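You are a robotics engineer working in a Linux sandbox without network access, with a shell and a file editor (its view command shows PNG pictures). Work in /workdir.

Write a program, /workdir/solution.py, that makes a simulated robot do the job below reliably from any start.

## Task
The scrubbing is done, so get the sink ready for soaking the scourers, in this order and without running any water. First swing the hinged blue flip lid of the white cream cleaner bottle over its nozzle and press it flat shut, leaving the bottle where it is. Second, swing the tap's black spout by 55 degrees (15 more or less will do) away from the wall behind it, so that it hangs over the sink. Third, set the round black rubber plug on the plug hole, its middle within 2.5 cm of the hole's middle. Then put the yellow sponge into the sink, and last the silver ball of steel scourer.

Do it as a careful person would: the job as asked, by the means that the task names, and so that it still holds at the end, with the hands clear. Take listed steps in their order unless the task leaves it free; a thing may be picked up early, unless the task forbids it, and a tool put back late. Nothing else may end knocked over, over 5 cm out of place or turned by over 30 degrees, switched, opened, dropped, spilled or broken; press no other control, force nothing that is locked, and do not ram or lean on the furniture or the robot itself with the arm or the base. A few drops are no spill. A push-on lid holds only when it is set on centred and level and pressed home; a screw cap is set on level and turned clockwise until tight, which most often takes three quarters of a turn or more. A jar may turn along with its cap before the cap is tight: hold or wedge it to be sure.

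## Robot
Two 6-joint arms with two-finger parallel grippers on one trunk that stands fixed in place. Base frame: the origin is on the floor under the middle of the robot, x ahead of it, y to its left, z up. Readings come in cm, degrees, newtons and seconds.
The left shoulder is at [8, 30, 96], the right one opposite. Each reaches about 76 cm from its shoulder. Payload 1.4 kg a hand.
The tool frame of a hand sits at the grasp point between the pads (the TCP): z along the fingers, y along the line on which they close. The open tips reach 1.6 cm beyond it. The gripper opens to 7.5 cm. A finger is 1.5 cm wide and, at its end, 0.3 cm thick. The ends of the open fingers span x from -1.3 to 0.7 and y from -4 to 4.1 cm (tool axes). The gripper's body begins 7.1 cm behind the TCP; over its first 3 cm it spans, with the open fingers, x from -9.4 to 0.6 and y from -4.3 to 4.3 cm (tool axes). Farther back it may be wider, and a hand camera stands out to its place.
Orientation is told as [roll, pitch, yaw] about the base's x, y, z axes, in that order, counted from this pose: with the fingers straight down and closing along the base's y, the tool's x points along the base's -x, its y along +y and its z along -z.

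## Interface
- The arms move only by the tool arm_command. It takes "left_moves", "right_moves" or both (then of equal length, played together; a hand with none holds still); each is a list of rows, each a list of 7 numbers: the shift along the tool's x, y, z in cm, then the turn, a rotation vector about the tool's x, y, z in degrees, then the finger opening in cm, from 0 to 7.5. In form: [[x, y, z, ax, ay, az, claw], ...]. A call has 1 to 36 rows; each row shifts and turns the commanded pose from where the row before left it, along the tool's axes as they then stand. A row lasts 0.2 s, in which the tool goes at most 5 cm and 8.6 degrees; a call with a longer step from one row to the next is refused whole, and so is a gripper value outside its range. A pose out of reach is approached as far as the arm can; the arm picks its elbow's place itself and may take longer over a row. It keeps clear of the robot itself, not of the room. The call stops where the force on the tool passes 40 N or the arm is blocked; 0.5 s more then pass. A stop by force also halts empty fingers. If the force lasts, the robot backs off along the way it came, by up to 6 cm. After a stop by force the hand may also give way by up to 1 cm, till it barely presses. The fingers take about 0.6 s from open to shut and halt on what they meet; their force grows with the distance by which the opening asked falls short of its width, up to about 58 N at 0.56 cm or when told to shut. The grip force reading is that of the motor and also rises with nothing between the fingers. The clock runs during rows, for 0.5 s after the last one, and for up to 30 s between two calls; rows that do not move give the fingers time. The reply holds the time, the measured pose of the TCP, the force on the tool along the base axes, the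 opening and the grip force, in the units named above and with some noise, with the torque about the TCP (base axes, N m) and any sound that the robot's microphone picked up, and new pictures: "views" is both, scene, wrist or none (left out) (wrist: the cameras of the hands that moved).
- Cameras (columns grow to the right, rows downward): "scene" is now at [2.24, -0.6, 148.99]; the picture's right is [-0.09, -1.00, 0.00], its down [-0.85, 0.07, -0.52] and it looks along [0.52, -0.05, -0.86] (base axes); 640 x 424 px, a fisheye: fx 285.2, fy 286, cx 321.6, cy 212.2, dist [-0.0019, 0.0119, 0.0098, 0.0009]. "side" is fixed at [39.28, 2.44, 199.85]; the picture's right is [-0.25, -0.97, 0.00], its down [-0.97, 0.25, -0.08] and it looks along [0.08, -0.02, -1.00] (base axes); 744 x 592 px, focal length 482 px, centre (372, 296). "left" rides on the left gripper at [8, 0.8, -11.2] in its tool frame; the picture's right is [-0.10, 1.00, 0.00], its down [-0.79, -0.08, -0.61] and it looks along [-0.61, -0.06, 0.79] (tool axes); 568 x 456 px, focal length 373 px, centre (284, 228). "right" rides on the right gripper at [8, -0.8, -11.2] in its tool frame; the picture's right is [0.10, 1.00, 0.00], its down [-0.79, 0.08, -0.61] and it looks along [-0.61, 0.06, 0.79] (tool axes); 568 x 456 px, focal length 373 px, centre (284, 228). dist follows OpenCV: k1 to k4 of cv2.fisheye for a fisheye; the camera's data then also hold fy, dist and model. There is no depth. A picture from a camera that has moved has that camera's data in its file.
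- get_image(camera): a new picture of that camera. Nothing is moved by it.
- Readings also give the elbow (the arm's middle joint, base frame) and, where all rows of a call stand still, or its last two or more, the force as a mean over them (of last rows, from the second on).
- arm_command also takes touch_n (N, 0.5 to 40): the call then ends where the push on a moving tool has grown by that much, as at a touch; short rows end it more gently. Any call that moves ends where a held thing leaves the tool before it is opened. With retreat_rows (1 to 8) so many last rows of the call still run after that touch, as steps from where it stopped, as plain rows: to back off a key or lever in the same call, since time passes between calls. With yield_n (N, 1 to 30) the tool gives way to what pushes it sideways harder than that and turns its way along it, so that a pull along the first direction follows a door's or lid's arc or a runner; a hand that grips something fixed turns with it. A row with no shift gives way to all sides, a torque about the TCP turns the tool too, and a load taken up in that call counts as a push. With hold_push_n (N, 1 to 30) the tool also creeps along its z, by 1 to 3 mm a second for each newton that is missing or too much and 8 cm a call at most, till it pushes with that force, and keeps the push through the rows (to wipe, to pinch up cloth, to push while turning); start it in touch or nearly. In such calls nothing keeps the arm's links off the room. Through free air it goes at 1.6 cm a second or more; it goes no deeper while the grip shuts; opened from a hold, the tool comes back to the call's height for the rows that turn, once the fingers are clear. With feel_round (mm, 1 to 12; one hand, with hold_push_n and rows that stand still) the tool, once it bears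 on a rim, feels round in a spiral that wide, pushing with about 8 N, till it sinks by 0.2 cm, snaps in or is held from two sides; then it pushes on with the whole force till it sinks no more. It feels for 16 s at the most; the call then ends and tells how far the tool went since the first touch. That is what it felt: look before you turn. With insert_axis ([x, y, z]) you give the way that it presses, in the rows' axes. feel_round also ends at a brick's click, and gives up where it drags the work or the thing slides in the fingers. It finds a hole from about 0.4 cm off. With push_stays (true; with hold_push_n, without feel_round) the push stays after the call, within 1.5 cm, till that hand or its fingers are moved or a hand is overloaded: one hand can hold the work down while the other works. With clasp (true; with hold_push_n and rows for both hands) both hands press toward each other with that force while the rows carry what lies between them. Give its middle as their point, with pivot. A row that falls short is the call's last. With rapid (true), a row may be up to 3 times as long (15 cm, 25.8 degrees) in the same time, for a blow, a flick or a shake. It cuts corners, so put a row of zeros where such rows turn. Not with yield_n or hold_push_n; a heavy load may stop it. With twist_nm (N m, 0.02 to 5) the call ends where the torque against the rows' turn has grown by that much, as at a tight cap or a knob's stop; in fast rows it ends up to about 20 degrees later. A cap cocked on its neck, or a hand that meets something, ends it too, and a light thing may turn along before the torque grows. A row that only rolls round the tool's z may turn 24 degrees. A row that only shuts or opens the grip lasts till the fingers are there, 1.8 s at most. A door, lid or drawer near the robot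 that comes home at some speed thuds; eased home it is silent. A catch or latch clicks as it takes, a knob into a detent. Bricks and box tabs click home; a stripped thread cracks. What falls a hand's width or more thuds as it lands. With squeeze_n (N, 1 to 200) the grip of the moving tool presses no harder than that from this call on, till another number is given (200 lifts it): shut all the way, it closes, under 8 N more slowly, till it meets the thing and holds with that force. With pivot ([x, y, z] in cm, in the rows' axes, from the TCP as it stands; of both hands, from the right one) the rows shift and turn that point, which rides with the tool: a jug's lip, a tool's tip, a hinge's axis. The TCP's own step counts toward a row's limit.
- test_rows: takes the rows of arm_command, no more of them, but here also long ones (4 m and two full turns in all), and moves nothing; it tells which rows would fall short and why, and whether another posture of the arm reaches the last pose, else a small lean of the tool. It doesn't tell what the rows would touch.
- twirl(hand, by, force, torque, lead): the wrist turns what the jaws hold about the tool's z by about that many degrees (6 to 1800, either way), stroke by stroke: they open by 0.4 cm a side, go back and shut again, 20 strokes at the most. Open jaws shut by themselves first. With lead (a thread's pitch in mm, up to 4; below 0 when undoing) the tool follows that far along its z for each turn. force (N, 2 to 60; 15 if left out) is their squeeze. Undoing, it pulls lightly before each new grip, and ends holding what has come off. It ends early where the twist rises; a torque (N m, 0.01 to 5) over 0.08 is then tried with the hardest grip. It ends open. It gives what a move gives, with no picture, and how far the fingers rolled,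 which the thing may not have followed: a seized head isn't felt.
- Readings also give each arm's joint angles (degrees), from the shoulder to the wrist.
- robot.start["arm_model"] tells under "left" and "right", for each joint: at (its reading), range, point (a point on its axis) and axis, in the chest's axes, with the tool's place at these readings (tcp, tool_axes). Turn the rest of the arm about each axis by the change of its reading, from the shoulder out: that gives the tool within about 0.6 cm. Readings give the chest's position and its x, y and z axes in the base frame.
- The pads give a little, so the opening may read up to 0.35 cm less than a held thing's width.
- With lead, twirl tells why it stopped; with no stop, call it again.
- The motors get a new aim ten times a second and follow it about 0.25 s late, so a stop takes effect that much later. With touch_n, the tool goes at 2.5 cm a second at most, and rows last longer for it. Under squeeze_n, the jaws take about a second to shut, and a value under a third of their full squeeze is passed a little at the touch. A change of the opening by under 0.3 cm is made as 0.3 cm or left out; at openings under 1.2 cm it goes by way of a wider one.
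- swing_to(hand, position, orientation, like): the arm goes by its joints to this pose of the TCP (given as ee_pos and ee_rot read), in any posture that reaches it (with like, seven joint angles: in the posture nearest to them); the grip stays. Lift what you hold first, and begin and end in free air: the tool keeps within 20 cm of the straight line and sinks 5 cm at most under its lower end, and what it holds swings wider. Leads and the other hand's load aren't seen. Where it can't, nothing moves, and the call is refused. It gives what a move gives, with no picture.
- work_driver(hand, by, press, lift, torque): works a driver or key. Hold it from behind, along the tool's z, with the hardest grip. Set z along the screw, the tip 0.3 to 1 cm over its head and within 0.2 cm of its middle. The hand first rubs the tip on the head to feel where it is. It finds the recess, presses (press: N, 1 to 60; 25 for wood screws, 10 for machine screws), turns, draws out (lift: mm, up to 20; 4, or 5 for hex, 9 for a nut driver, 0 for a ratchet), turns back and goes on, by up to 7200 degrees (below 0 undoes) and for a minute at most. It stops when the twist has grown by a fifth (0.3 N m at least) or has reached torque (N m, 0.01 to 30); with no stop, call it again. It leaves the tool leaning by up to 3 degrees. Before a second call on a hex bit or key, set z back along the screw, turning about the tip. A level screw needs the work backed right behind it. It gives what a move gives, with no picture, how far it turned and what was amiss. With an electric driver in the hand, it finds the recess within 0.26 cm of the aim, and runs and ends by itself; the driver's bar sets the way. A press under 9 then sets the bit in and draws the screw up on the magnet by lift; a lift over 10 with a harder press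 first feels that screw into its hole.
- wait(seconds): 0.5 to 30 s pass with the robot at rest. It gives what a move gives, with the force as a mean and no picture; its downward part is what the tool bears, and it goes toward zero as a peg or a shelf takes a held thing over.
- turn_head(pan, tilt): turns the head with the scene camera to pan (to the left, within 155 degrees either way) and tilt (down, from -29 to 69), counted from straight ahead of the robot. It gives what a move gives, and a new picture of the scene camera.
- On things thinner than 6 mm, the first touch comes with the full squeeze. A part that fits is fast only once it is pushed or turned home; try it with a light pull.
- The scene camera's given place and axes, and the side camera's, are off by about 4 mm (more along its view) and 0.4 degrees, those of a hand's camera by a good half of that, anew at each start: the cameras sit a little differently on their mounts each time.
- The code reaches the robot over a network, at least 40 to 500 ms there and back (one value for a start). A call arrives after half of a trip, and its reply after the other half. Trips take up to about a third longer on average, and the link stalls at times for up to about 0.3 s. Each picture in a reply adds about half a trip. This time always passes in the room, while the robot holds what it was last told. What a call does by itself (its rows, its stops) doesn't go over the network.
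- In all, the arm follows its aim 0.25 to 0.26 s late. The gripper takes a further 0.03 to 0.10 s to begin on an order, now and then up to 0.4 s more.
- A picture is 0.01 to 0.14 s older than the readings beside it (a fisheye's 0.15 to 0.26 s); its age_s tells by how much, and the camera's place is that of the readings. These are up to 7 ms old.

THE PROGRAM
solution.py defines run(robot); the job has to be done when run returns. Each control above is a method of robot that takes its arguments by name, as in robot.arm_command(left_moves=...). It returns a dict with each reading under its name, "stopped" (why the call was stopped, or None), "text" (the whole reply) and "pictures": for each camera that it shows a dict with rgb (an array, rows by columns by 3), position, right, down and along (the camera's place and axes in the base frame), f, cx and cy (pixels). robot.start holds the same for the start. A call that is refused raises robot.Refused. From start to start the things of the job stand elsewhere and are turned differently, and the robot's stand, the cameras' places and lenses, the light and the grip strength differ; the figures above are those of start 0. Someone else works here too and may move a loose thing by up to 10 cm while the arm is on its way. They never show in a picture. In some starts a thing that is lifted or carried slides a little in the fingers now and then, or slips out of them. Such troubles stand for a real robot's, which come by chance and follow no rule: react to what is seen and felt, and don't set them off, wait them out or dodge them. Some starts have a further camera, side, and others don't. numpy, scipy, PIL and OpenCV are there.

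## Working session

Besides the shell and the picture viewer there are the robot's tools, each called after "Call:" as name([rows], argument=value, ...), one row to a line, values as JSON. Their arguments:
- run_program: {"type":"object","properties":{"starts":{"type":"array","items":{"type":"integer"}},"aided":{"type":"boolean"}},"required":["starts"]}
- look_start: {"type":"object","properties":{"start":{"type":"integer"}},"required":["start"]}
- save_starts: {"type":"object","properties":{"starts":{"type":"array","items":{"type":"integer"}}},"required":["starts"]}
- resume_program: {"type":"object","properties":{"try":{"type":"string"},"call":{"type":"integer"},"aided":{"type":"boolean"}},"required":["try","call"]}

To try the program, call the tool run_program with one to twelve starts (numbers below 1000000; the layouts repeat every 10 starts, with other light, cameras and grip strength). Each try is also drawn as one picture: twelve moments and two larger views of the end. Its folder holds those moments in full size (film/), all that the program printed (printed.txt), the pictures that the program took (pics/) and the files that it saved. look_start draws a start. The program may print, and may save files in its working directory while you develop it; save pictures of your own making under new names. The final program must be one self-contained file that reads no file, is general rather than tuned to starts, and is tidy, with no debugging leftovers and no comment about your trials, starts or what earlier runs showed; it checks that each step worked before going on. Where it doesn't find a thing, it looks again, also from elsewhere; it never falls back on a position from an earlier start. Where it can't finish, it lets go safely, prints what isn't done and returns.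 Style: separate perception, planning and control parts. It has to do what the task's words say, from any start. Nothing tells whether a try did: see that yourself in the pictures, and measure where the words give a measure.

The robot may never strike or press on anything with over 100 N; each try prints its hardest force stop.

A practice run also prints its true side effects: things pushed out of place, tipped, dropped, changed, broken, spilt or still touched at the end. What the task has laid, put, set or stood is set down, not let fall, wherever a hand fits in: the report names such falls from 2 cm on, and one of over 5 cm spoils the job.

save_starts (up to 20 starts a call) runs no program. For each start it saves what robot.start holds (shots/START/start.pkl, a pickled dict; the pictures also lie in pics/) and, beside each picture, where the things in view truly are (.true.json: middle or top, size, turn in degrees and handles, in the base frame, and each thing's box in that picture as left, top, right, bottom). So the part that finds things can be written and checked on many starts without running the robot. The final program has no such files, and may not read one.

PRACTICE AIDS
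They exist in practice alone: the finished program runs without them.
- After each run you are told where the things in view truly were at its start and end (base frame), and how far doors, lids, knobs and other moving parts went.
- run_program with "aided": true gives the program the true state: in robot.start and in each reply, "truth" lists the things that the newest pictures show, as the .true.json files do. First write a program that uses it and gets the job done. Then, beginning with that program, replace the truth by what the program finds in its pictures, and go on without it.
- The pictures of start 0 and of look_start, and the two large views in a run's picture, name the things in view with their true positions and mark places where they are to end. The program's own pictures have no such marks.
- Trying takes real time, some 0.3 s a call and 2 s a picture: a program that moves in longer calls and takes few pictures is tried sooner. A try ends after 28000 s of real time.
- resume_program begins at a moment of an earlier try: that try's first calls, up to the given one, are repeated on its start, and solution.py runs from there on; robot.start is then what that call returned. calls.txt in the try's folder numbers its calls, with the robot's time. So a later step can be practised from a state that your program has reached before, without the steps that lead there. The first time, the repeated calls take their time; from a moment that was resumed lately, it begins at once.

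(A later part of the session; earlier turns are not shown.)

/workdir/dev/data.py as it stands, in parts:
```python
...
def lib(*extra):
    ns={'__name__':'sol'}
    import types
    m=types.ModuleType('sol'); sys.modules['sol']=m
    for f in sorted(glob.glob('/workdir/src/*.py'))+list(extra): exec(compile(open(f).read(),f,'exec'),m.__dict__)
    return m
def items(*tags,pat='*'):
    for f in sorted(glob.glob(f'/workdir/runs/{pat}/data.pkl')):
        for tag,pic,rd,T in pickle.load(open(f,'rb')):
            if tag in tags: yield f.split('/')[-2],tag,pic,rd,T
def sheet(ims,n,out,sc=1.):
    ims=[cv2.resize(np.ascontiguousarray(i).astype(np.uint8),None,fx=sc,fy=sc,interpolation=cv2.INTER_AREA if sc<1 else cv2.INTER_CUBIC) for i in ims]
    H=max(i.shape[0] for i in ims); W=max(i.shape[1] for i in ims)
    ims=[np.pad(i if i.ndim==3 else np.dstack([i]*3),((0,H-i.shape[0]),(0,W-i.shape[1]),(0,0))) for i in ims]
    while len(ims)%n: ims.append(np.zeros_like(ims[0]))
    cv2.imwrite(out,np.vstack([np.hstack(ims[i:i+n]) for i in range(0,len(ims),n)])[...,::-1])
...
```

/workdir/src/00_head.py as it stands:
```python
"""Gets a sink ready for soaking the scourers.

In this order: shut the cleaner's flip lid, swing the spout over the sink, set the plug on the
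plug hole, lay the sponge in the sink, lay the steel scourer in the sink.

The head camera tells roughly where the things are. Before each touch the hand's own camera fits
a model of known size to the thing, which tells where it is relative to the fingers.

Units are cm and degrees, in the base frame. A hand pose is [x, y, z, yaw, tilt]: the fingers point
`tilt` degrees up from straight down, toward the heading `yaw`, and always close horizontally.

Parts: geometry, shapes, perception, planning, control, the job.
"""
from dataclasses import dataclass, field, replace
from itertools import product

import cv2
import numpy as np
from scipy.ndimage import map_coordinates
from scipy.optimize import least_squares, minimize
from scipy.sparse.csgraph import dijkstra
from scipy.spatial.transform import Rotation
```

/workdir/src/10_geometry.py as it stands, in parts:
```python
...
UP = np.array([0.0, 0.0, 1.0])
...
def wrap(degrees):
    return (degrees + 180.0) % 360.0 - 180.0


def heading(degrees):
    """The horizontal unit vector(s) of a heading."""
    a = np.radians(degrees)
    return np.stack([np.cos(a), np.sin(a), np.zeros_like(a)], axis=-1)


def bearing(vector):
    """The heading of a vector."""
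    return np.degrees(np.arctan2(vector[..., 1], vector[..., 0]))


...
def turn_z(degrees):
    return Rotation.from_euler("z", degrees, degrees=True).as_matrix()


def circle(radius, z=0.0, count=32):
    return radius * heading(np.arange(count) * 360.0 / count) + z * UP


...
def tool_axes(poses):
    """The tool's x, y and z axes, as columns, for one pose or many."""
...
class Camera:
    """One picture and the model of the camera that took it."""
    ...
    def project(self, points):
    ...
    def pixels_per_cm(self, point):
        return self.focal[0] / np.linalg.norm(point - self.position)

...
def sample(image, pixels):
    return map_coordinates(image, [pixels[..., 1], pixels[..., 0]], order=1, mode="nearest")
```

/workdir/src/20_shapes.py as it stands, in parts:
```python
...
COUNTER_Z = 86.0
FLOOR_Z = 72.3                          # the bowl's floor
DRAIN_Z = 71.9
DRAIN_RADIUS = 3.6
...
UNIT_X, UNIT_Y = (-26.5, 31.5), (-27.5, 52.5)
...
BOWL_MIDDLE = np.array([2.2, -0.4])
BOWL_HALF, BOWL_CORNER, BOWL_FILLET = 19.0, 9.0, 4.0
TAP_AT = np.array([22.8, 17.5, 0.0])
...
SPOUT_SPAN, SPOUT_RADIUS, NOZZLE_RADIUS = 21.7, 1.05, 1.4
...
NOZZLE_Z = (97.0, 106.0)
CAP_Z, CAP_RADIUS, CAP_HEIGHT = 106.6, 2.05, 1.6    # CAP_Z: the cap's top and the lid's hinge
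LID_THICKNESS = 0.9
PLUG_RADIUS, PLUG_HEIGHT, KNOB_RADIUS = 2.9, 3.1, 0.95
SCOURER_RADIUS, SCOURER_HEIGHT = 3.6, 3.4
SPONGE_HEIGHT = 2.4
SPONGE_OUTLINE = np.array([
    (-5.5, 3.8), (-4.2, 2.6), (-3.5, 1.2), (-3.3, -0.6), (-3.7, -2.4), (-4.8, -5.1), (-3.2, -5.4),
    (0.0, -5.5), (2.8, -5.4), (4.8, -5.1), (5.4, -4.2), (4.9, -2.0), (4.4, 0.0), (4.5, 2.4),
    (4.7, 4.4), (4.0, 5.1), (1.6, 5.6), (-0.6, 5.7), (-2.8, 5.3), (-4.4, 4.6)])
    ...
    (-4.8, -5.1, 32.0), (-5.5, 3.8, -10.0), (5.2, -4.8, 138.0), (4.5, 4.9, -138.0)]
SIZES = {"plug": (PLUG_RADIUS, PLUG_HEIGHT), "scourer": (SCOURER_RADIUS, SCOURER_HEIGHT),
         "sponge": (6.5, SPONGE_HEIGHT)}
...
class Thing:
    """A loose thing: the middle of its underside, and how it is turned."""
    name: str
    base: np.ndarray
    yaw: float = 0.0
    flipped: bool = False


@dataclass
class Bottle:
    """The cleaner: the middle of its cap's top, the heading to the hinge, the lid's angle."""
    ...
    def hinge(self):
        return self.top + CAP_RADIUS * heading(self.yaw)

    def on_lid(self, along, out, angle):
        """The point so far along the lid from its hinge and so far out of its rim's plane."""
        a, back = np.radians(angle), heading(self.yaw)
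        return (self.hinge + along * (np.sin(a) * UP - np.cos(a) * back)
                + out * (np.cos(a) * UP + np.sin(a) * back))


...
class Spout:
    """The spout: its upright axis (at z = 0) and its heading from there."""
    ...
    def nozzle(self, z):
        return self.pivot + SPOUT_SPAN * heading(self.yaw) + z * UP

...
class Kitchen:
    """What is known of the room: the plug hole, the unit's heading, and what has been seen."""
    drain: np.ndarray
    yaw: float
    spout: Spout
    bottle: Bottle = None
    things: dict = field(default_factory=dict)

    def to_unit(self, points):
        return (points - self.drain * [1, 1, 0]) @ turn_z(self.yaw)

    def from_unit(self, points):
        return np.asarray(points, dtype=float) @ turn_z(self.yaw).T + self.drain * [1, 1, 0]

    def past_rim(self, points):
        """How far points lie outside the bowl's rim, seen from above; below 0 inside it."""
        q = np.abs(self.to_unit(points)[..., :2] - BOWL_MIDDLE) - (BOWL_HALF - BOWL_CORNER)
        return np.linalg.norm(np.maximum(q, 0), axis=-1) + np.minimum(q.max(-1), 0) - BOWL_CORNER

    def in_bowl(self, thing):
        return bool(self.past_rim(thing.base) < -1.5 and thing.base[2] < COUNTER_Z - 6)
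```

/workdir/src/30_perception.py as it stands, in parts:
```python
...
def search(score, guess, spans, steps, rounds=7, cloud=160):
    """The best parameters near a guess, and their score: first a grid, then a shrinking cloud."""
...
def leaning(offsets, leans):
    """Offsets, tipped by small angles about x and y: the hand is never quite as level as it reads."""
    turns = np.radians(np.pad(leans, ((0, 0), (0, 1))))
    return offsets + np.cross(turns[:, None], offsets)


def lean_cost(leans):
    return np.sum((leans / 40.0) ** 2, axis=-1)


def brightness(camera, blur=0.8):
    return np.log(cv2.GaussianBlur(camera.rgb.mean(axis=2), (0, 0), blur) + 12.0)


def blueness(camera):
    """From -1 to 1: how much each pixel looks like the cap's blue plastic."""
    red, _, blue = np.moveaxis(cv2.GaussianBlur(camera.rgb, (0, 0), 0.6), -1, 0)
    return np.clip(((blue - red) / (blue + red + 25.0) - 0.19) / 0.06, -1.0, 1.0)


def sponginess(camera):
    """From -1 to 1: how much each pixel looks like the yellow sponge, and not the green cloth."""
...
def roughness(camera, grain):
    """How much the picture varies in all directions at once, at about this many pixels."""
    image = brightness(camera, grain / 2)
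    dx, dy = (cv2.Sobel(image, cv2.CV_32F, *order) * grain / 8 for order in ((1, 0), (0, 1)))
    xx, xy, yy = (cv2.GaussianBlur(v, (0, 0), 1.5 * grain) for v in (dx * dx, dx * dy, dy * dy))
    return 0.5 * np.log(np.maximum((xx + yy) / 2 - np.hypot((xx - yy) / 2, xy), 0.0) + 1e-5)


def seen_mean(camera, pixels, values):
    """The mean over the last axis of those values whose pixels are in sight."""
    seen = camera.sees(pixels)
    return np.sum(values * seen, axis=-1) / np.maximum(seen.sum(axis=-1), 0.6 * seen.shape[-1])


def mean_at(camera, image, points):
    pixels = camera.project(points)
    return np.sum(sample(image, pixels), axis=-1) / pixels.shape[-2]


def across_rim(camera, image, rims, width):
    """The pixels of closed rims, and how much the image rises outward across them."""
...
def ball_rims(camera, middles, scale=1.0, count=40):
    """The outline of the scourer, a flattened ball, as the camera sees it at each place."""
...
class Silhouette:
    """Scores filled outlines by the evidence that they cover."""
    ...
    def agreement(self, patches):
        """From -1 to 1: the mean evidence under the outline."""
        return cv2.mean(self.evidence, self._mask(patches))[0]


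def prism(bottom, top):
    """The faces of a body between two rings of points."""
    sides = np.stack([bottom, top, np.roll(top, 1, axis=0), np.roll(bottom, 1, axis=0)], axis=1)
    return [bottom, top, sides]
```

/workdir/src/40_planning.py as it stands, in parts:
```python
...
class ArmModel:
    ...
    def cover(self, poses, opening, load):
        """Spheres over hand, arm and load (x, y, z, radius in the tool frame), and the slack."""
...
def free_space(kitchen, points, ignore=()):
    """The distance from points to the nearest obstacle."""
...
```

View /workdir/tmp/m.png

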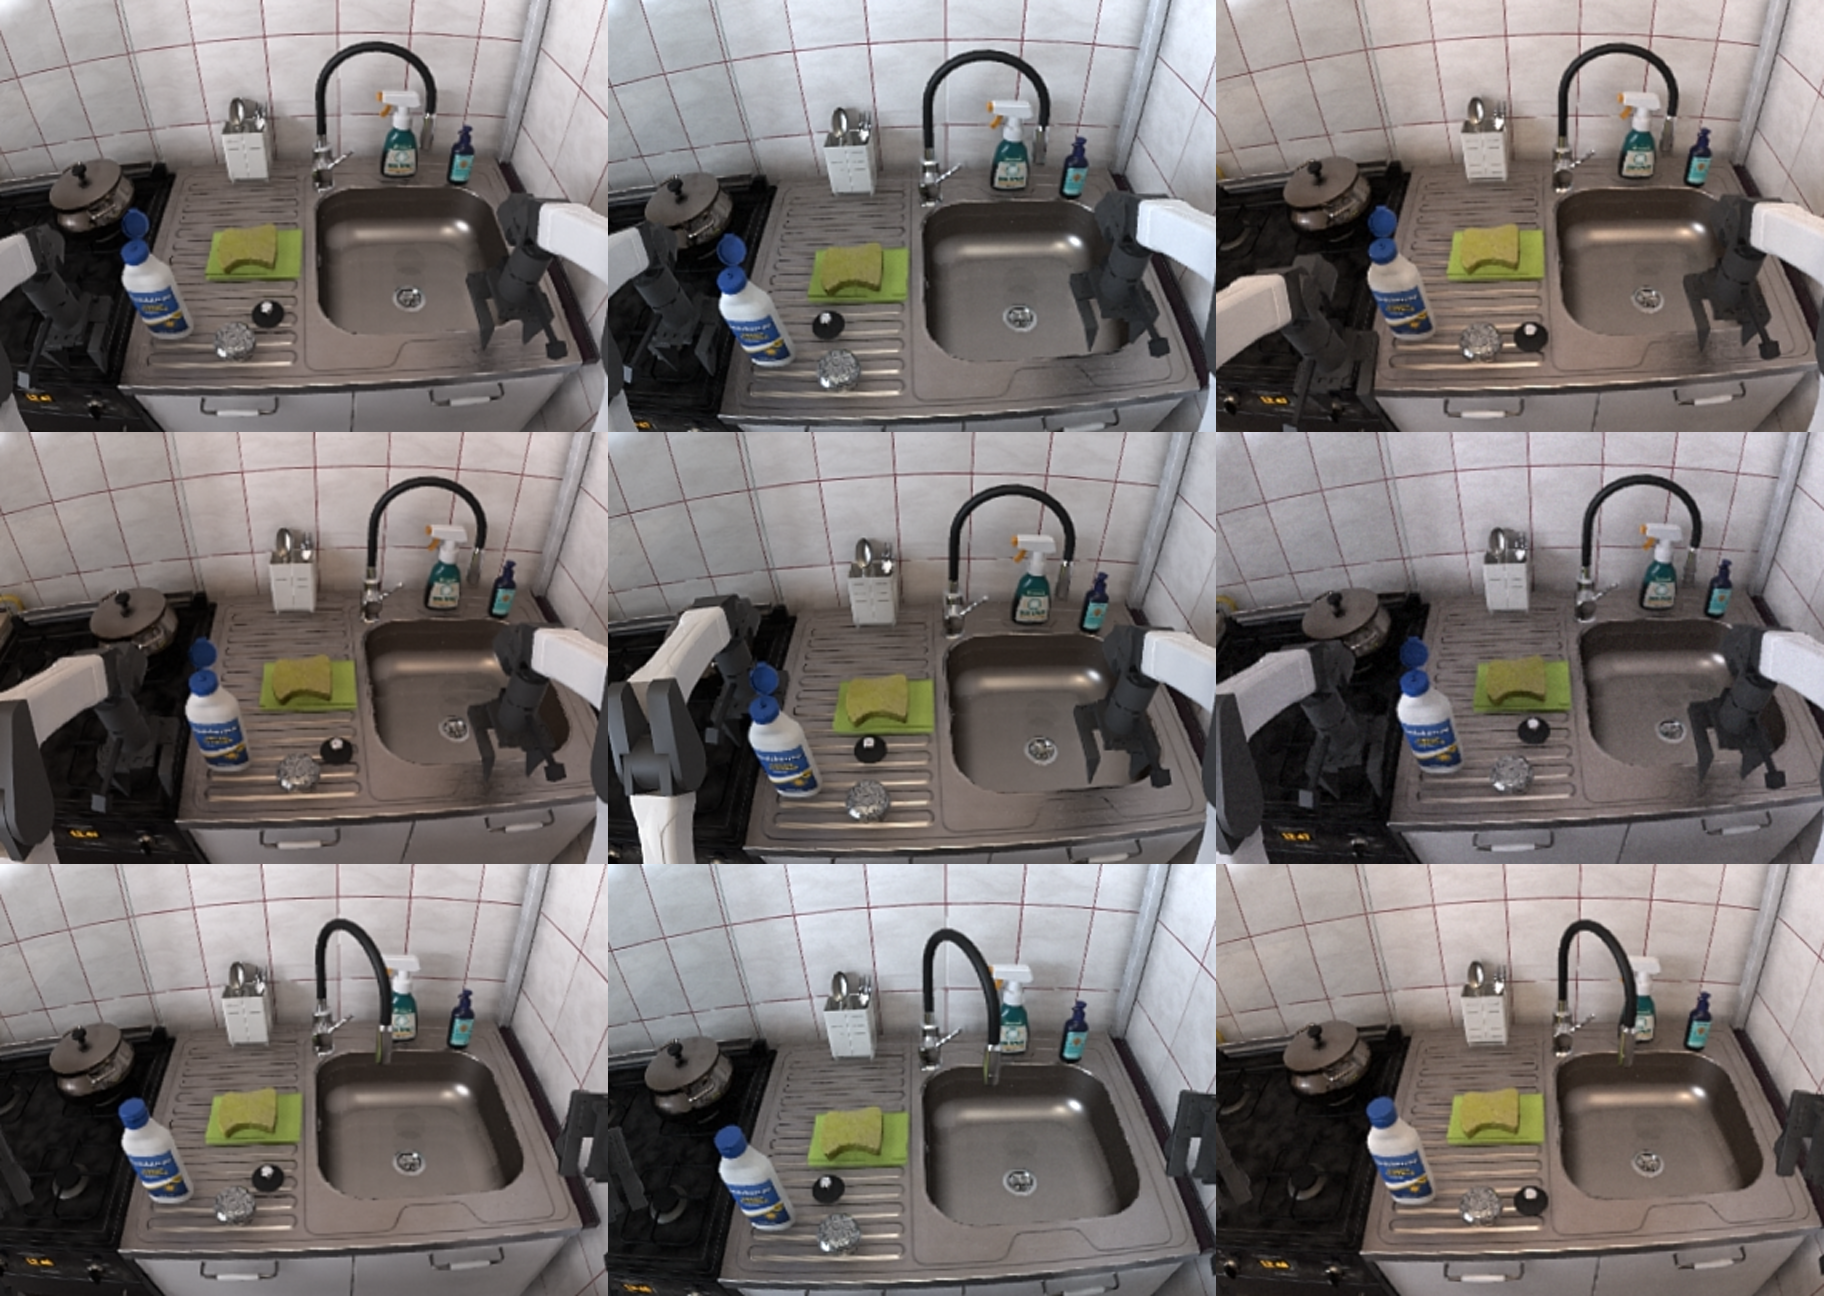

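```bash
cd /workdir && python - <<'E'
import re
s=open('src/30_perception.py').read()
s=s[:s.index('def prism')]
s+='''def walls(camera, bottom, top):
    """The side faces, between two rings of points, that are turned toward the camera."""
    faces = np.stack([bottom, top, np.roll(top, -1, axis=0), np.roll(bottom, -1, axis=0)], axis=1)
    outward = np.cross(faces[:, 3] - faces[:, 0], faces[:, 1] - faces[:, 0])
    return faces[np.sum(outward * (camera.position - faces[:, 0]), axis=-1) > 0]


def fit_fingers(camera, pose, gap):
    """How far a hand's camera sits from where it is told to be, in the tool frame, or None."""
    axes, image = tool_axes(pose), brightness(camera)
    share = np.linspace(0.0, len(FINGER_OUTLINE) - 1.0, 30)
    outline = np.stack([np.interp(share, np.arange(len(FINGER_OUTLINE)), v) for v in FINGER_OUTLINE.T], axis=-1)
    fingers = (outline + [0, gap / 2, 0]) * np.array([[[1, -1, 1]], [[1, 1, 1]]])

    def score(shifts, width):
        pixels, rise = across_rim(camera, image, pose[:3] + (fingers - shifts[:, None, None]) @ axes.T, width)
        return np.tanh(rise[..., 1:-1]).mean(axis=(1, 2))

    shift, _ = search(partial(score, width=4.0), np.zeros(3), [0.9] * 3, [0.15] * 3, rounds=2)
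    shift, quality = search(partial(score, width=1.2), shift, [0] * 3, [0.08] * 3)
    return shift if quality > 0.3 else None


def finger_mask(camera, pose, gap):
    """The pixels that a hand's own fingers and body cover."""
    outline = np.vstack([FINGER_OUTLINE, [(1.0, 3.0, -5.5), (1.0, 3.0, -7.0), (-4.5, 0.0, -6.0)]]) + [0, gap / 2, 0]
    body = np.array([(1.2, -9, -5.4), (1.2, 9, -5.4), (1.2, 9, -10.5), (1.2, -9, -10.5)])
    mask = np.zeros(camera.shape, np.uint8)
    for points in (outline, outline * [1, -1, 1], body):
        cv2.fillPoly(mask, [np.int32(camera.project(pose[:3] + points @ tool_axes(pose).T))], 1)
    return cv2.dilate(mask, np.ones((9, 9), np.uint8)) > 0


def sphere_mask(camera, centres, radii):
    mask = np.zeros(camera.shape, np.uint8)
    for centre, radius in zip(centres, radii):
        cv2.circle(mask, np.int32(camera.project(centre)), int(radius * camera.pixels_per_cm(centre)), 1, -1)
    return mask > 0


def find_unit(camera):
    """The sink unit, by the dark inside of its bowl's rim and by its spout; or None."""
    image = brightness(camera, 1.2)
    turns = np.arange(48) * 7.5 + 3.75
    rim = np.vstack([
        (BOWL_HALF - BOWL_CORNER) * np.sign(heading(turns[1::2])) + BOWL_CORNER * heading(turns[1::2]),
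        [heading(a) * BOWL_HALF + heading(a + 90.0) * b for a in (0.0, 90.0, 180.0, 270.0) for b in (-7, -2, 2, 7)]])
    rim = rim[np.argsort(bearing(rim))] + [*BOWL_MIDDLE, COUNTER_Z - 0.4]

    def score(tried, width):
        rims = rim @ turn_z(tried[:, 2]).transpose(0, 2, 1) + tried[:, None] * [1, 1, 0]
        pixels, rise = across_rim(camera, image, rims, width)
        return seen_mean(camera, pixels, np.tanh(rise / 0.3))

    best, _ = search(partial(score, width=5.0), [58.0, -12.0, 0.0], [24, 42, 30], [1.5, 1.5, 6], rounds=2)
    best, quality = search(partial(score, width=2.5), best, [0, 0, 0], [0.6, 0.6, 2])
    kitchen = Kitchen(np.array([*best[:2], DRAIN_Z]), best[2])
    kitchen.spout = find_spout(camera, kitchen)
    report("unit", quality)
    return kitchen if quality > 0.4 and kitchen.spout else None


def find_spout(camera, kitchen):
    """The spout, by its dark arch in front of the tiles; or None."""
    image = brightness(camera)
    line = Spout(np.zeros(3), 0.0).line(19)
    line = np.vstack([np.linspace(line[0], line[1], 6)[1:-1], line[1:-1], line[-1:] + UP])

    def score(tried):
        pixels = camera.project(line @ turn_z(tried[:, 2]).transpose(0, 2, 1) + tried[:, None] * [1, 1, 0])
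        along = np.gradient(pixels, axis=1)
        side = along[..., ::-1] * [1, -1] / (np.linalg.norm(along, axis=-1, keepdims=True) + 1e-9)
        flanks = [sample(image, pixels + s * side) for s in (-6.0, -2.5, 2.5, 6.0)]
        ridge = np.minimum(flanks[0], flanks[3]) - (flanks[1] + flanks[2] + sample(image, pixels)) / 3
        return seen_mean(camera, pixels, np.tanh(ridge / 1.2))

    tap = kitchen.from_unit(TAP_AT)
    best, quality = search(score, [*tap[:2], kitchen.yaw - 150.0], [4, 4, 70], [1.0, 0.8, 3.5])
    report("spout", quality)
    return Spout(np.array([*best[:2], 0.0]), best[2]) if quality > 0.35 else None


def fit_nozzle(camera, spout):
    """The middle of the nozzle as a hand's camera has it, or None."""
    image, middle = brightness(camera), spout.nozzle(np.mean(NOZZLE_Z))
    side = heading(bearing(middle - camera.position) + 90.0)
    half = (NOZZLE_Z[1] - NOZZLE_Z[0]) / 2

    def band(radius, low, high):
        edge = np.linspace(low, high, 10)[:, None] * UP
        return np.vstack([edge + radius * side, edge[::-1] - radius * side])

    def score(tried, width):
        def rise(offsets):
            pixels, values = across_rim(camera, image, tried[:, None, :3] + leaning(offsets, tried[:, 3:]), width)
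            return pixels, np.tanh(values / 0.5)

        mouth, tube = rise(circle(NOZZLE_RADIUS - 0.1, -half, 20)), rise(band(SPOUT_RADIUS, half + 0.5, half + 3.5))
        pixels, sleeve = rise(band(NOZZLE_RADIUS, 0.5 - half, half - 1.0))
        collar = [mean_at(camera, image, tried[:, None, :3] + leaning(circle(0.3, z, 4), tried[:, 3:]))
                  for z in (half - 0.2, half + 1.8)]
        return (seen_mean(camera, *mouth) + seen_mean(camera, *tube) + seen_mean(camera, pixels, np.abs(sleeve))
                + 0.3 * np.tanh(collar[0] - collar[1])) / 3.3 - lean_cost(tried[:, 3:])

    best, _ = search(partial(score, width=7.0), [*middle, 0, 0], [3.5, 3.5, 2.5, 0, 0], [0.5, 0.35, 0.5, 2, 2], 4)
    best, quality = search(partial(score, width=2.0), best, [0] * 5, [0.3, 0.15, 0.2, 1.5, 1.5])
    report("nozzle", quality)
    return best[:3] if quality > 0.35 else None


def cap_patches(camera, bottle, lean=(0.0, 0.0)):
    """The blue faces of the cap and its lid."""
    ring = circle(CAP_RADIUS, 0.0, 20)
    level = ring @ turn_z(bottle.yaw).T
    across = ring[:, 1:2] * heading(bottle.yaw + 90.0)
    lid = [bottle.on_lid(HINGE_OUT - ring[:, :1], out, bottle.angle) + across - bottle.top
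           for out in (0.0, LID_THICKNESS)]
    low, high, inner, outer = bottle.top + leaning(
        np.vstack([level - CAP_HEIGHT * UP, level, *lid]), np.array([lean])).reshape(4, -1, 3)
    return [walls(camera, low, high), walls(camera, inner, outer), inner, outer,
            *([high] if camera.position[2] > bottle.top[2] else [])]


def find_bottle(camera, kitchen):
    """The cleaner, by its blue cap over a white shoulder and a blue label; or None."""
    blue, image = blueness(camera), brightness(camera)
    white = np.clip((image - np.median(image[image > 3.0])) / 0.2, -1, 1) - np.maximum(blue, 0)

    def score(tried):
        tops = np.pad(tried, ((0, 0), (0, 1)), constant_values=CAP_Z)[:, None]
        near = heading(bearing(camera.position - tops))
        return (mean_at(camera, blue, tops + circle(1.6, 0.0, 8)) + mean_at(camera, blue, tops + 2 * near - UP) / 2
                + mean_at(camera, white, tops + 2.3 * near + circle(1.0, -4.0, 6))
                + mean_at(camera, blue, tops + 2.3 * near + circle(1.2, -10.5, 6)) / 2) / 3

    place, quality = search(score, kitchen.from_unit([-2.0, 22.0, 0.0])[:2], [26, 46], [0.6, 0.6], rounds=2)
    report("bottle", quality)
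    if quality < 0.5:
        return None
    top = np.array([*place, CAP_Z])
    silhouette = Silhouette(camera, blue, top + UP, 6.0)
    best, _ = search(lambda tried: np.array([
        silhouette.score(cap_patches(camera, Bottle(np.array([x, y, CAP_Z]), yaw, np.clip(angle, 0, 150))))
        for x, y, yaw, angle in tried]), [*place, 0, 75], [0, 0, 180, 75], [0.3, 0.3, 15, 15], cloud=70)
    return Bottle(np.array([*best[:2], CAP_Z]), wrap(best[2]), float(np.clip(best[3], 0, 150)))


def fit_bottle(camera, bottle):
    """The cap and the lid's angle as a hand's camera has them, or None."""
    blue = blueness(camera)
    silhouette = Silhouette(camera, blue, bottle.top, 8.0)

    def patches(v):
        return cap_patches(camera, Bottle(v[:3], v[3], max(v[4], 0.0)), v[5:])

    def score(tried):
        return (np.array([silhouette.score(patches(v)) for v in tried])
                - lean_cost(tried[:, 5:]) - ((tried[:, 3] - bottle.yaw) / 100) ** 2)

    ring = circle(CAP_RADIUS - 0.5, -CAP_HEIGHT / 2, 12)
    ring = ring[ring @ (camera.position - bottle.top) > 0]
    lid = bottle.on_lid(np.array([[1.2], [2.2], [3.2]]), LID_THICKNESS / 2, bottle.angle) - bottle.top
    neck = np.array([(0, 0, -CAP_HEIGHT - 1.5)]) + 1.8 * heading(bearing(camera.position - bottle.top))
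    top, _ = search(lambda tried: mean_at(camera, blue, tried[:, None] + np.vstack([ring, lid]))
                    - mean_at(camera, blue, tried[:, None] + neck) - np.sum((tried - bottle.top) ** 2, axis=1) / 200,
                    bottle.top, [3] * 3, [0.3] * 3, rounds=2)
    best, _ = search(score, [*top, bottle.yaw, 75, 0, 0], [0, 0, 0, 0, 75, 0, 0],
                     [0.4, 0.4, 0.3, 6, 7.5, 2, 2], rounds=12, cloud=100)
    report("cap", silhouette.agreement(patches(best)))
    return Bottle(best[:3], best[3], max(best[4], 0.0)) if silhouette.agreement(patches(best)) > 0.6 else None


def resting_places(kitchen, step):
    """Points all over the unit's top and the bowl's floor."""
    grid = np.stack(np.meshgrid(np.arange(*UNIT_X, step), np.arange(*UNIT_Y, step), [0.0]), axis=-1)
    places = kitchen.from_unit(grid.reshape(-1, 3))
    past = kitchen.past_rim(places)
    return np.vstack([places[past > 0] + COUNTER_Z * UP, places[past < -3] + FLOOR_Z * UP])


def in_plain_sight(camera, kitchen, places):
    """Which places the near rim of the bowl doesn't hide."""
    rays = camera.position - places
    at_rim = places + rays * (COUNTER_Z - places[:, 2:]) / rays[:, 2:]
    return (places[:, 2] > COUNTER_Z - 2) | (kitchen.past_rim(at_rim) < 0)


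def plug_score(camera, image, tried, width):
    """A dark disc with a sharp rim, and a bright knob over its middle."""
    def at(offsets):
        return tried[:, None, :3] + leaning(offsets, tried[:, 3:])

    pixels, rise = across_rim(camera, image, at(circle(PLUG_RADIUS, 0.3, 36)), width)
    inner = np.median(sample(image, camera.project(at(circle(PLUG_RADIUS - 0.7, 0.4, 12)))), axis=-1)
    knob = mean_at(camera, image, at(circle(KNOB_RADIUS / 2, PLUG_HEIGHT - 0.3, 6)))
    return (0.75 * seen_mean(camera, pixels, np.tanh(rise / 0.5)) + 0.25 * np.tanh(knob - inner)
            - lean_cost(tried[:, 3:]))


def scourer_score(camera, rough, tried):
    """A patch that is rough all over, in surroundings that are not."""
    middles = tried[:, :3] + SCOURER_HEIGHT / 2 * UP
    inner = np.concatenate([ball_rims(camera, middles, scale, 12) for scale in (0.3, 0.55, 0.8)], axis=1)
    inside = np.percentile(sample(rough, camera.project(inner)), 30, axis=-1)
    return inside - np.median(sample(rough, camera.project(ball_rims(camera, middles, 1.4, 16))), axis=-1)


def find_plug(camera, kitchen):
    places = resting_places(kitchen, 0.6)
    tried = np.pad(places[in_plain_sight(camera, kitchen, places)], ((0, 0), (0, 2)))
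    scores = plug_score(camera, brightness(camera), tried, 2.0)
    report("plug", scores, tried)
    return Thing("plug", tried[np.argmax(scores), :3]) if scores.max() > 0.45 else None


def find_scourer(camera, kitchen):
    places = resting_places(kitchen, 0.7)
    keep = in_plain_sight(camera, kitchen, places) & (np.linalg.norm(places - kitchen.drain, axis=1) > 5)
    places = places[keep & (free_space(kitchen, places + 4 * UP, tuple(SIZES)) > 2.5)]
    rgb = cv2.GaussianBlur(camera.rgb, (0, 0), 1.5) + 10
    vivid = np.clip(np.log(rgb.max(axis=2) / rgb.min(axis=2)) - 0.2, 0.0, 1.0)
    image = brightness(camera, 2.0)
    dark = np.clip(np.median(image[image > 3.0]) - image - 0.3, 0.0, 1.0)
    scores = scourer_score(camera, roughness(camera, 1.2), places)
    scores -= 4 * mean_at(camera, vivid + dark + camera.hidden, places[:, None] + circle(2.0, 2.5, 8))
    report("scourer", scores, places)
    return Thing("scourer", places[np.argmax(scores)]) if scores.max() > 0.4 else None


def sponge_patches(camera, sponge, lean=(0.0, 0.0)):
    outline = np.pad(SPONGE_OUTLINE, ((0, 0), (0, 1)))
    outline = (outline[::-1] * [1, -1, 1] if sponge.flipped else outline) @ turn_z(sponge.yaw).T
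    bottom, top = sponge.base + leaning(
        np.vstack([outline, outline + SPONGE_HEIGHT * UP]), np.array([lean])).reshape(2, -1, 3)
    return [walls(camera, bottom, top), top]


def find_sponge(camera, kitchen):
    yellow = sponginess(camera)
    places = resting_places(kitchen, 1.0)
    places = places[in_plain_sight(camera, kitchen, places)]
    base = places[np.argmax(mean_at(camera, yellow, places[:, None] + np.vstack(
        [circle(radius, SPONGE_HEIGHT, 10) for radius in (1.5, 3.5, 4.5)])))]
    silhouette = Silhouette(camera, yellow, base, 11.0)
    fits = []
    for flipped in (False, True):
        def sponge(v):
            return Thing("sponge", np.array([*v[:2], base[2] + 0.4]), wrap(v[2]), flipped)

        best, score = search(lambda tried: np.array([silhouette.score(sponge_patches(camera, sponge(v))) for v in tried]),
                             [*base[:2], 0], [0.8, 0.8, 180], [0.8, 0.8, 12], rounds=5, cloud=50)
        fits.append((score, sponge(best)))
    score, found = max(fits, key=lambda fit: fit[0])
    report("sponge", np.array([f[0] for f in fits]))
    return found if score > 0.4 and silhouette.agreement(sponge_patches(camera, found)) > 0.4 else None


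def fit_plug(camera, plug, span):
    image = brightness(camera)
    best, _ = search(partial(plug_score, camera, image, width=7.0), [*plug.base, 0, 0],
                     [span, span, min(span, 1.8), 0, 0], [0.3, 0.3, 0.45, 2, 2], rounds=3)
    best, quality = search(partial(plug_score, camera, image, width=2.0), best, [0] * 5, [0.15, 0.15, 0.2, 2, 2])
    report("fit plug", quality, best[3:])
    knob = best[:3] + leaning(np.array([2.5 * UP]), best[None, 3:])[0, 0]
    return Thing("plug", knob - 2.5 * UP) if quality > 0.4 else None


def fit_scourer(camera, scourer, span):
    rough, image = roughness(camera, 2.5), brightness(camera, 1.0)

    def score(tried):
        pixels, rise = across_rim(camera, image, ball_rims(camera, tried + SCOURER_HEIGHT / 2 * UP, count=64), 2.0)
        return seen_mean(camera, pixels, np.tanh(np.abs(rise) / 0.3)) + 0.15 * scourer_score(camera, rough, tried)

    best, quality = search(partial(scourer_score, camera, rough), scourer.base,
                           [span, span, min(span, 1.5)], [0.4, 0.4, 0.5], rounds=2)
    best, q2 = search(score, best, [0.9, 0.9, 1.2], [0.12, 0.12, 0.2])
    report("fit scourer", quality, q2)
    return Thing("scourer", best) if quality > 0.4 else None


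def fit_sponge(camera, sponge, span):
    yellow = sponginess(camera)
    silhouette = Silhouette(camera, yellow, sponge.base, 10.0 + span)

    def score(tried):
        return np.array([silhouette.score(sponge_patches(camera, replace(sponge, base=v[:3], yaw=v[3]), v[4:]))
                         for v in tried]) - lean_cost(tried[:, 4:]) / 4

    best, quality = search(score, [*sponge.base, sponge.yaw, 0, 0], [span, span, 0, 0, 0, 0],
                           [0.7, 0.7, 0.6, 4, 2, 2], rounds=14, cloud=100)
    report("fit sponge", quality, best[3:])
    return replace(sponge, base=best[:3], yaw=best[3], lean=best[4:]) if quality > 0.6 else None


def fit_drain(camera, drain):
    """The middle of the plug hole's chrome ring as a hand's camera has it, or None."""
    rough, image = roughness(camera, 2.0), brightness(camera)

    def strainer(tried):
        return (mean_at(camera, rough, tried[:, None, :3] + np.vstack([circle(r, -0.3, 10) for r in (0.8, 1.8)]))
                - mean_at(camera, rough, tried[:, None, :3] + circle(DRAIN_RADIUS + 1.0, 0.0, 16)))

    def score(tried):
        rims = tried[:, None, :3] + leaning(circle(DRAIN_RADIUS, 0.0, 48), tried[:, 3:])
        pixels, rise = across_rim(camera, image, rims, 1.5)
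        return seen_mean(camera, pixels, np.tanh(np.abs(rise) / 0.15)) + 0.2 * strainer(tried) - lean_cost(tried[:, 3:])

    best, quality = search(strainer, drain, [5, 5, 0], [0.4, 0.4, 0.01], rounds=2)
    best, q2 = search(score, [*best, 0, 0], [1.5, 1.0, 1.6, 0, 0], [0.12, 0.12, 0.2, 2, 2])
    report("fit drain", quality, q2, best[3:])
    return best[:3] if quality > 0.7 else None
'''
open('src/30_perception.py','w').write(s)
s=open('src/00_head.py').read()
s=s.replace("from itertools import product","from functools import cached_property, partial\nfrom itertools import product").replace("from scipy.optimize import least_squares, minimize\n","")
open('src/00_head.py','w').write(s)
s=open('src/20_shapes.py').read()
s=s.replace("LID_THICKNESS = 0.9\n","LID_THICKNESS, HINGE_OUT = 0.9, 2.2\n").replace("return self.top + CAP_RADIUS * heading(self.yaw)","return self.top + HINGE_OUT * heading(self.yaw)")
s=s.replace("SCOURER_RADIUS, SCOURER_HEIGHT = 3.6, 3.4\n","SCOURER_RADIUS, SCOURER_HEIGHT, SCOURER_SEEN_HEIGHT = 3.6, 3.4, 3.6\n")
s=s.replace("    flipped: bool = False\n","    flipped: bool = False\n    lean: tuple = (0.0, 0.0)\n").replace("    spout: Spout\n","    spout: Spout = None\n")
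s=s.replace("SIZES = {","""FINGER_OUTLINE = np.array([             # as the hand's camera sees it; tool frame, y from the pad
    (-2.51, 0.0, -1.4), (-1.48, -0.02, 0.03), (-0.77, -0.02, 0.83), (-0.19, -0.04, 1.31), (0.85, -0.07, 1.2),
    (0.98, 0.14, 1.09), (0.96, 0.28, 0.42), (0.96, 0.61, -1.44), (0.97, 0.72, -1.79), (0.97, 1.4, -3.41)])
SIZES = {""")
open('src/20_shapes.py','w').write(s)
E
cat >> dev/data.py <<'E'
LOG=[]
def report(name,*v):
    if len(v)==2 and isinstance(v[0],np.ndarray) and v[0].size>100:
        s,p=v; i=np.argmax(s); far=np.linalg.norm(p[:,:3]-p[i,:3],axis=1)>5; j=np.argmax(np.where(far,s,-9)); v=(s[i],s[j],p[j,:3].round(0))
    LOG.append(name+' '+' '.join(str(np.round(x,2)) for x in v))
def log():
    s=' | '.join(LOG); LOG.clear(); return s
E
cat > dev/t1.py <<'E'
import sys,time; sys.path.insert(0,'dev')
from data import *
S=lib(); S.report=report
ims=[]
for r,t,p,rd,T in items(*sys.argv[1:]):
    c=S.Camera(p); t0=time.time(); K=S.find_unit(c); t1=time.time()
    if K is None: print(r,t,'NONE',log()); continue
    K.bottle=B=S.find_bottle(c,K); t2=time.time(); P=S.find_plug(c,K); t3=time.time(); C=S.find_scourer(c,K); t4=time.time(); G=S.find_sponge(c,K); t5=time.time()
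    d=lambda a,b:(np.array(a[:2])-b[:2]).round(1)
    print(r,t,'drain',d(K.drain,T['plug hole']['top']),'%.1f'%K.yaw,'piv',d(K.spout.pivot,T['tap spout']['pivot']),'%.1f'%(K.spout.yaw+153-T['tap spout']['now']),
      'bot',B and (d(B.top,T['cream cleaner']['centre']),round(B.yaw),round(B.angle),T['cream cleaner flip lid']['now']),'plug',P and d(P.base,T['sink plug']['centre']),'sc',C and d(C.base,T['steel scourer']['centre']),'sp',G and (d(G.base,T['sponge']['centre']),round(G.yaw),G.flipped))
    print('     ',log(),np.diff([t0,t1,t2,t3,t4,t5]).round(1))
E
python dev/t1.py head1
```

```text
006_start9 head1 drain [-0.7  0.9] -0.8 piv [-1.9  0.5] 1.6 bot (array([0.1, 0.3]), 7, 150, 120.0) plug [0.5 0.1] sc [-0.8  0.6] sp (array([0.6, 0.3]), -1, False)
      spout 0.67 | unit 0.84 | bottle 0.89 | plug 0.79 0.65 [86. -1. 86.] | scourer 0.98 0.75 [ 78. -29.  72.] | sponge [0.85 0.85] [0.9 1.4 0.7 0.3 1. ]
007_start1 head1 drain [-0.8  0.9] 0.0 piv [-1.3  0.6] 1.2 bot (array([-0.1,  0.7]), 8, 142, 120.0) plug [0.3 0.4] sc [-2.  -1.7] sp (array([0.8, 0.6]), -180, False)
      spout 0.71 | unit 0.83 | bottle 0.89 | plug 0.76 0.64 [81. -1. 86.] | scourer 1.04 0.81 [84.  0. 86.] | sponge [0.89 0.86] [0.7 1.4 0.6 0.3 0.9]
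007_start2 head1 drain [-1.   0.9] -0.6 piv [-2.9  0.6] 5.2 bot (array([0.3, 0.4]), -4, 93, 120.0) plug [0.4 0.1] sc [-0.5  0.6] sp (array([0.4, 0.2]), -1, False)
      spout 0.67 | unit 0.86 | bottle 0.87 | plug 0.82 0.61 [86. -7. 86.] | scourer 1.25 1.09 [45.  1. 86.] | sponge [0.86 0.85] [0.8 1.6 0.5 0.3 1.2]
007_start3 head1 drain [-1.1  0.5] -1.0 piv [-2.8  0.4] 3.6 bot (array([-0.2, -0.1]), 4, 150, 120.0) plug [ 0.3 -0.2] sc [-1.7  0.2] sp (array([ 0.2, -0.4]), -2, False)
      spout 0.66 | unit 0.8 | bottle 0.71 | plug 0.79 0.63 [ 86. -12.  86.] | scourer 1.31 0.9 [48. -3. 86.] | sponge [0.86 0.85] [0.8 1.7 0.6 0.3 1.2]
007_start4 head1 drain [-1.   1.3] -0.9 piv [-2.1  0.9] 2.5 bot (array([0.3, 0.9]), 9, 150, 120.0) plug [0.7 1.1] sc [-1.  -1.7] sp (array([0.4, 0.7]), 0, False)
      spout 0.7 | unit 0.83 | bottle 0.9 | plug 0.8 0.66 [81. -6. 86.] | scourer 1.3 0.9 [ 73. -12.  72.] | sponge [0.9  0.89] [0.8 1.8 0.6 0.3 1.4]
008_start5 head1 drain [-0.8  0.9] -2.4 piv [-1.8  0.4] 4.0 bot (array([-0.3,  0.5]), -3, 103, 120.0) plug [0.3 0.1] sc [-0.6  0.4] sp (array([ 0.2, -0. ]), -1, False)
      spout 0.66 | unit 0.79 | bottle 0.79 | plug 0.71 0.62 [ 86. -12.  86.] | scourer 0.95 0.66 [52.  2. 86.] | sponge [0.88 0.86] [0.8 1.8 0.6 0.3 1.3]
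008_start6 head1 drain [-1.1  1.4] -1.8 piv [-1.6  0.9] -0.9 bot (array([0., 1.]), -2, 110, 120.0) plug [0.3 1.3] sc [-1.3 -1.3] sp (array([0.2, 1. ]), -1, False)
      spout 0.7 | unit 0.85 | bottle 0.88 | plug 0.74 0.7 [80. -1. 86.] | scourer 1.13 0.96 [85. -5. 86.] | sponge [0.89 0.87] [0.8 1.6 0.4 0.3 1. ]
008_start7 head1 drain [0.1 0.6] 0.2 piv [-0.1  0.6] 3.4 bot (array([0.4, 0.7]), 10, 150, 120.0) plug [0.5 0.3] sc [0.2 0.7] sp (array([0.8, 0.6]), 0, False)
      spout 0.68 | unit 0.81 | bottle 0.92 | plug 0.8 0.58 [82. -6. 86.] | scourer 1.14 0.93 [41.  2. 86.] | sponge [0.91 0.88] [0.6 1.  0.5 0.3 0.9]
```

```bash
cd /workdir && cat > dev/t2.py <<'E'
import sys,time; sys.path.insert(0,'dev')
from data import *
S=lib(); S.report=report
ims=[]
for r,t,p,rd,T in list(items('head1'))[0:8:3]:
    c=S.Camera(p); W=np.s_[50:290,150:450]; z=3
    K=S.find_unit(c); B=S.find_bottle(c,K)
    im=cv2.resize(p['rgb'][W],None,fx=z,fy=z,interpolation=cv2.INTER_CUBIC)
    def dots(P,col):
        for a in c.project(P).reshape(-1,2): cv2.circle(im,tuple(int(v) for v in (a+.5-[150,50])*z),1,col,-1)
    d=np.array(T['plug hole']['top']); Kt=S.Kitchen(d,0.)
    g=np.stack(np.meshgrid(np.arange(30,90,.2),np.arange(-60,10,.2),[85.6]),-1).reshape(-1,3); dots(g[np.abs(Kt.past_rim(g))<.02],(255,0,0))
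    dots(S.Spout(np.array(T['tap spout']['pivot'])*[1,1,0],-98).line(25),(255,0,0)); dots(K.spout.line(25),(0,255,0))
    for pa in S.cap_patches(c,S.Bottle(B.top,0,120)): dots(pa,(255,255,0))
    ims.append(im[:,:])
    rgb=cv2.GaussianBlur(c.rgb,(0,0),1.5)+10; rb=np.log(rgb[...,0]/rgb[...,2]); rb-=np.median(rb[W])
    ims.append(cv2.resize(np.dstack([np.clip((S.roughness(c,1.2)[W]+5.5)*80,0,255)]*3),None,fx=z,fy=z))
    ims.append(cv2.resize(np.dstack([np.clip(128-rb[W]*800,0,255)]*3),None,fx=z,fy=z))
sheet(ims,3,'tmp/m.png',.72)
E
python dev/t2.py
```

```text
(no output)
```

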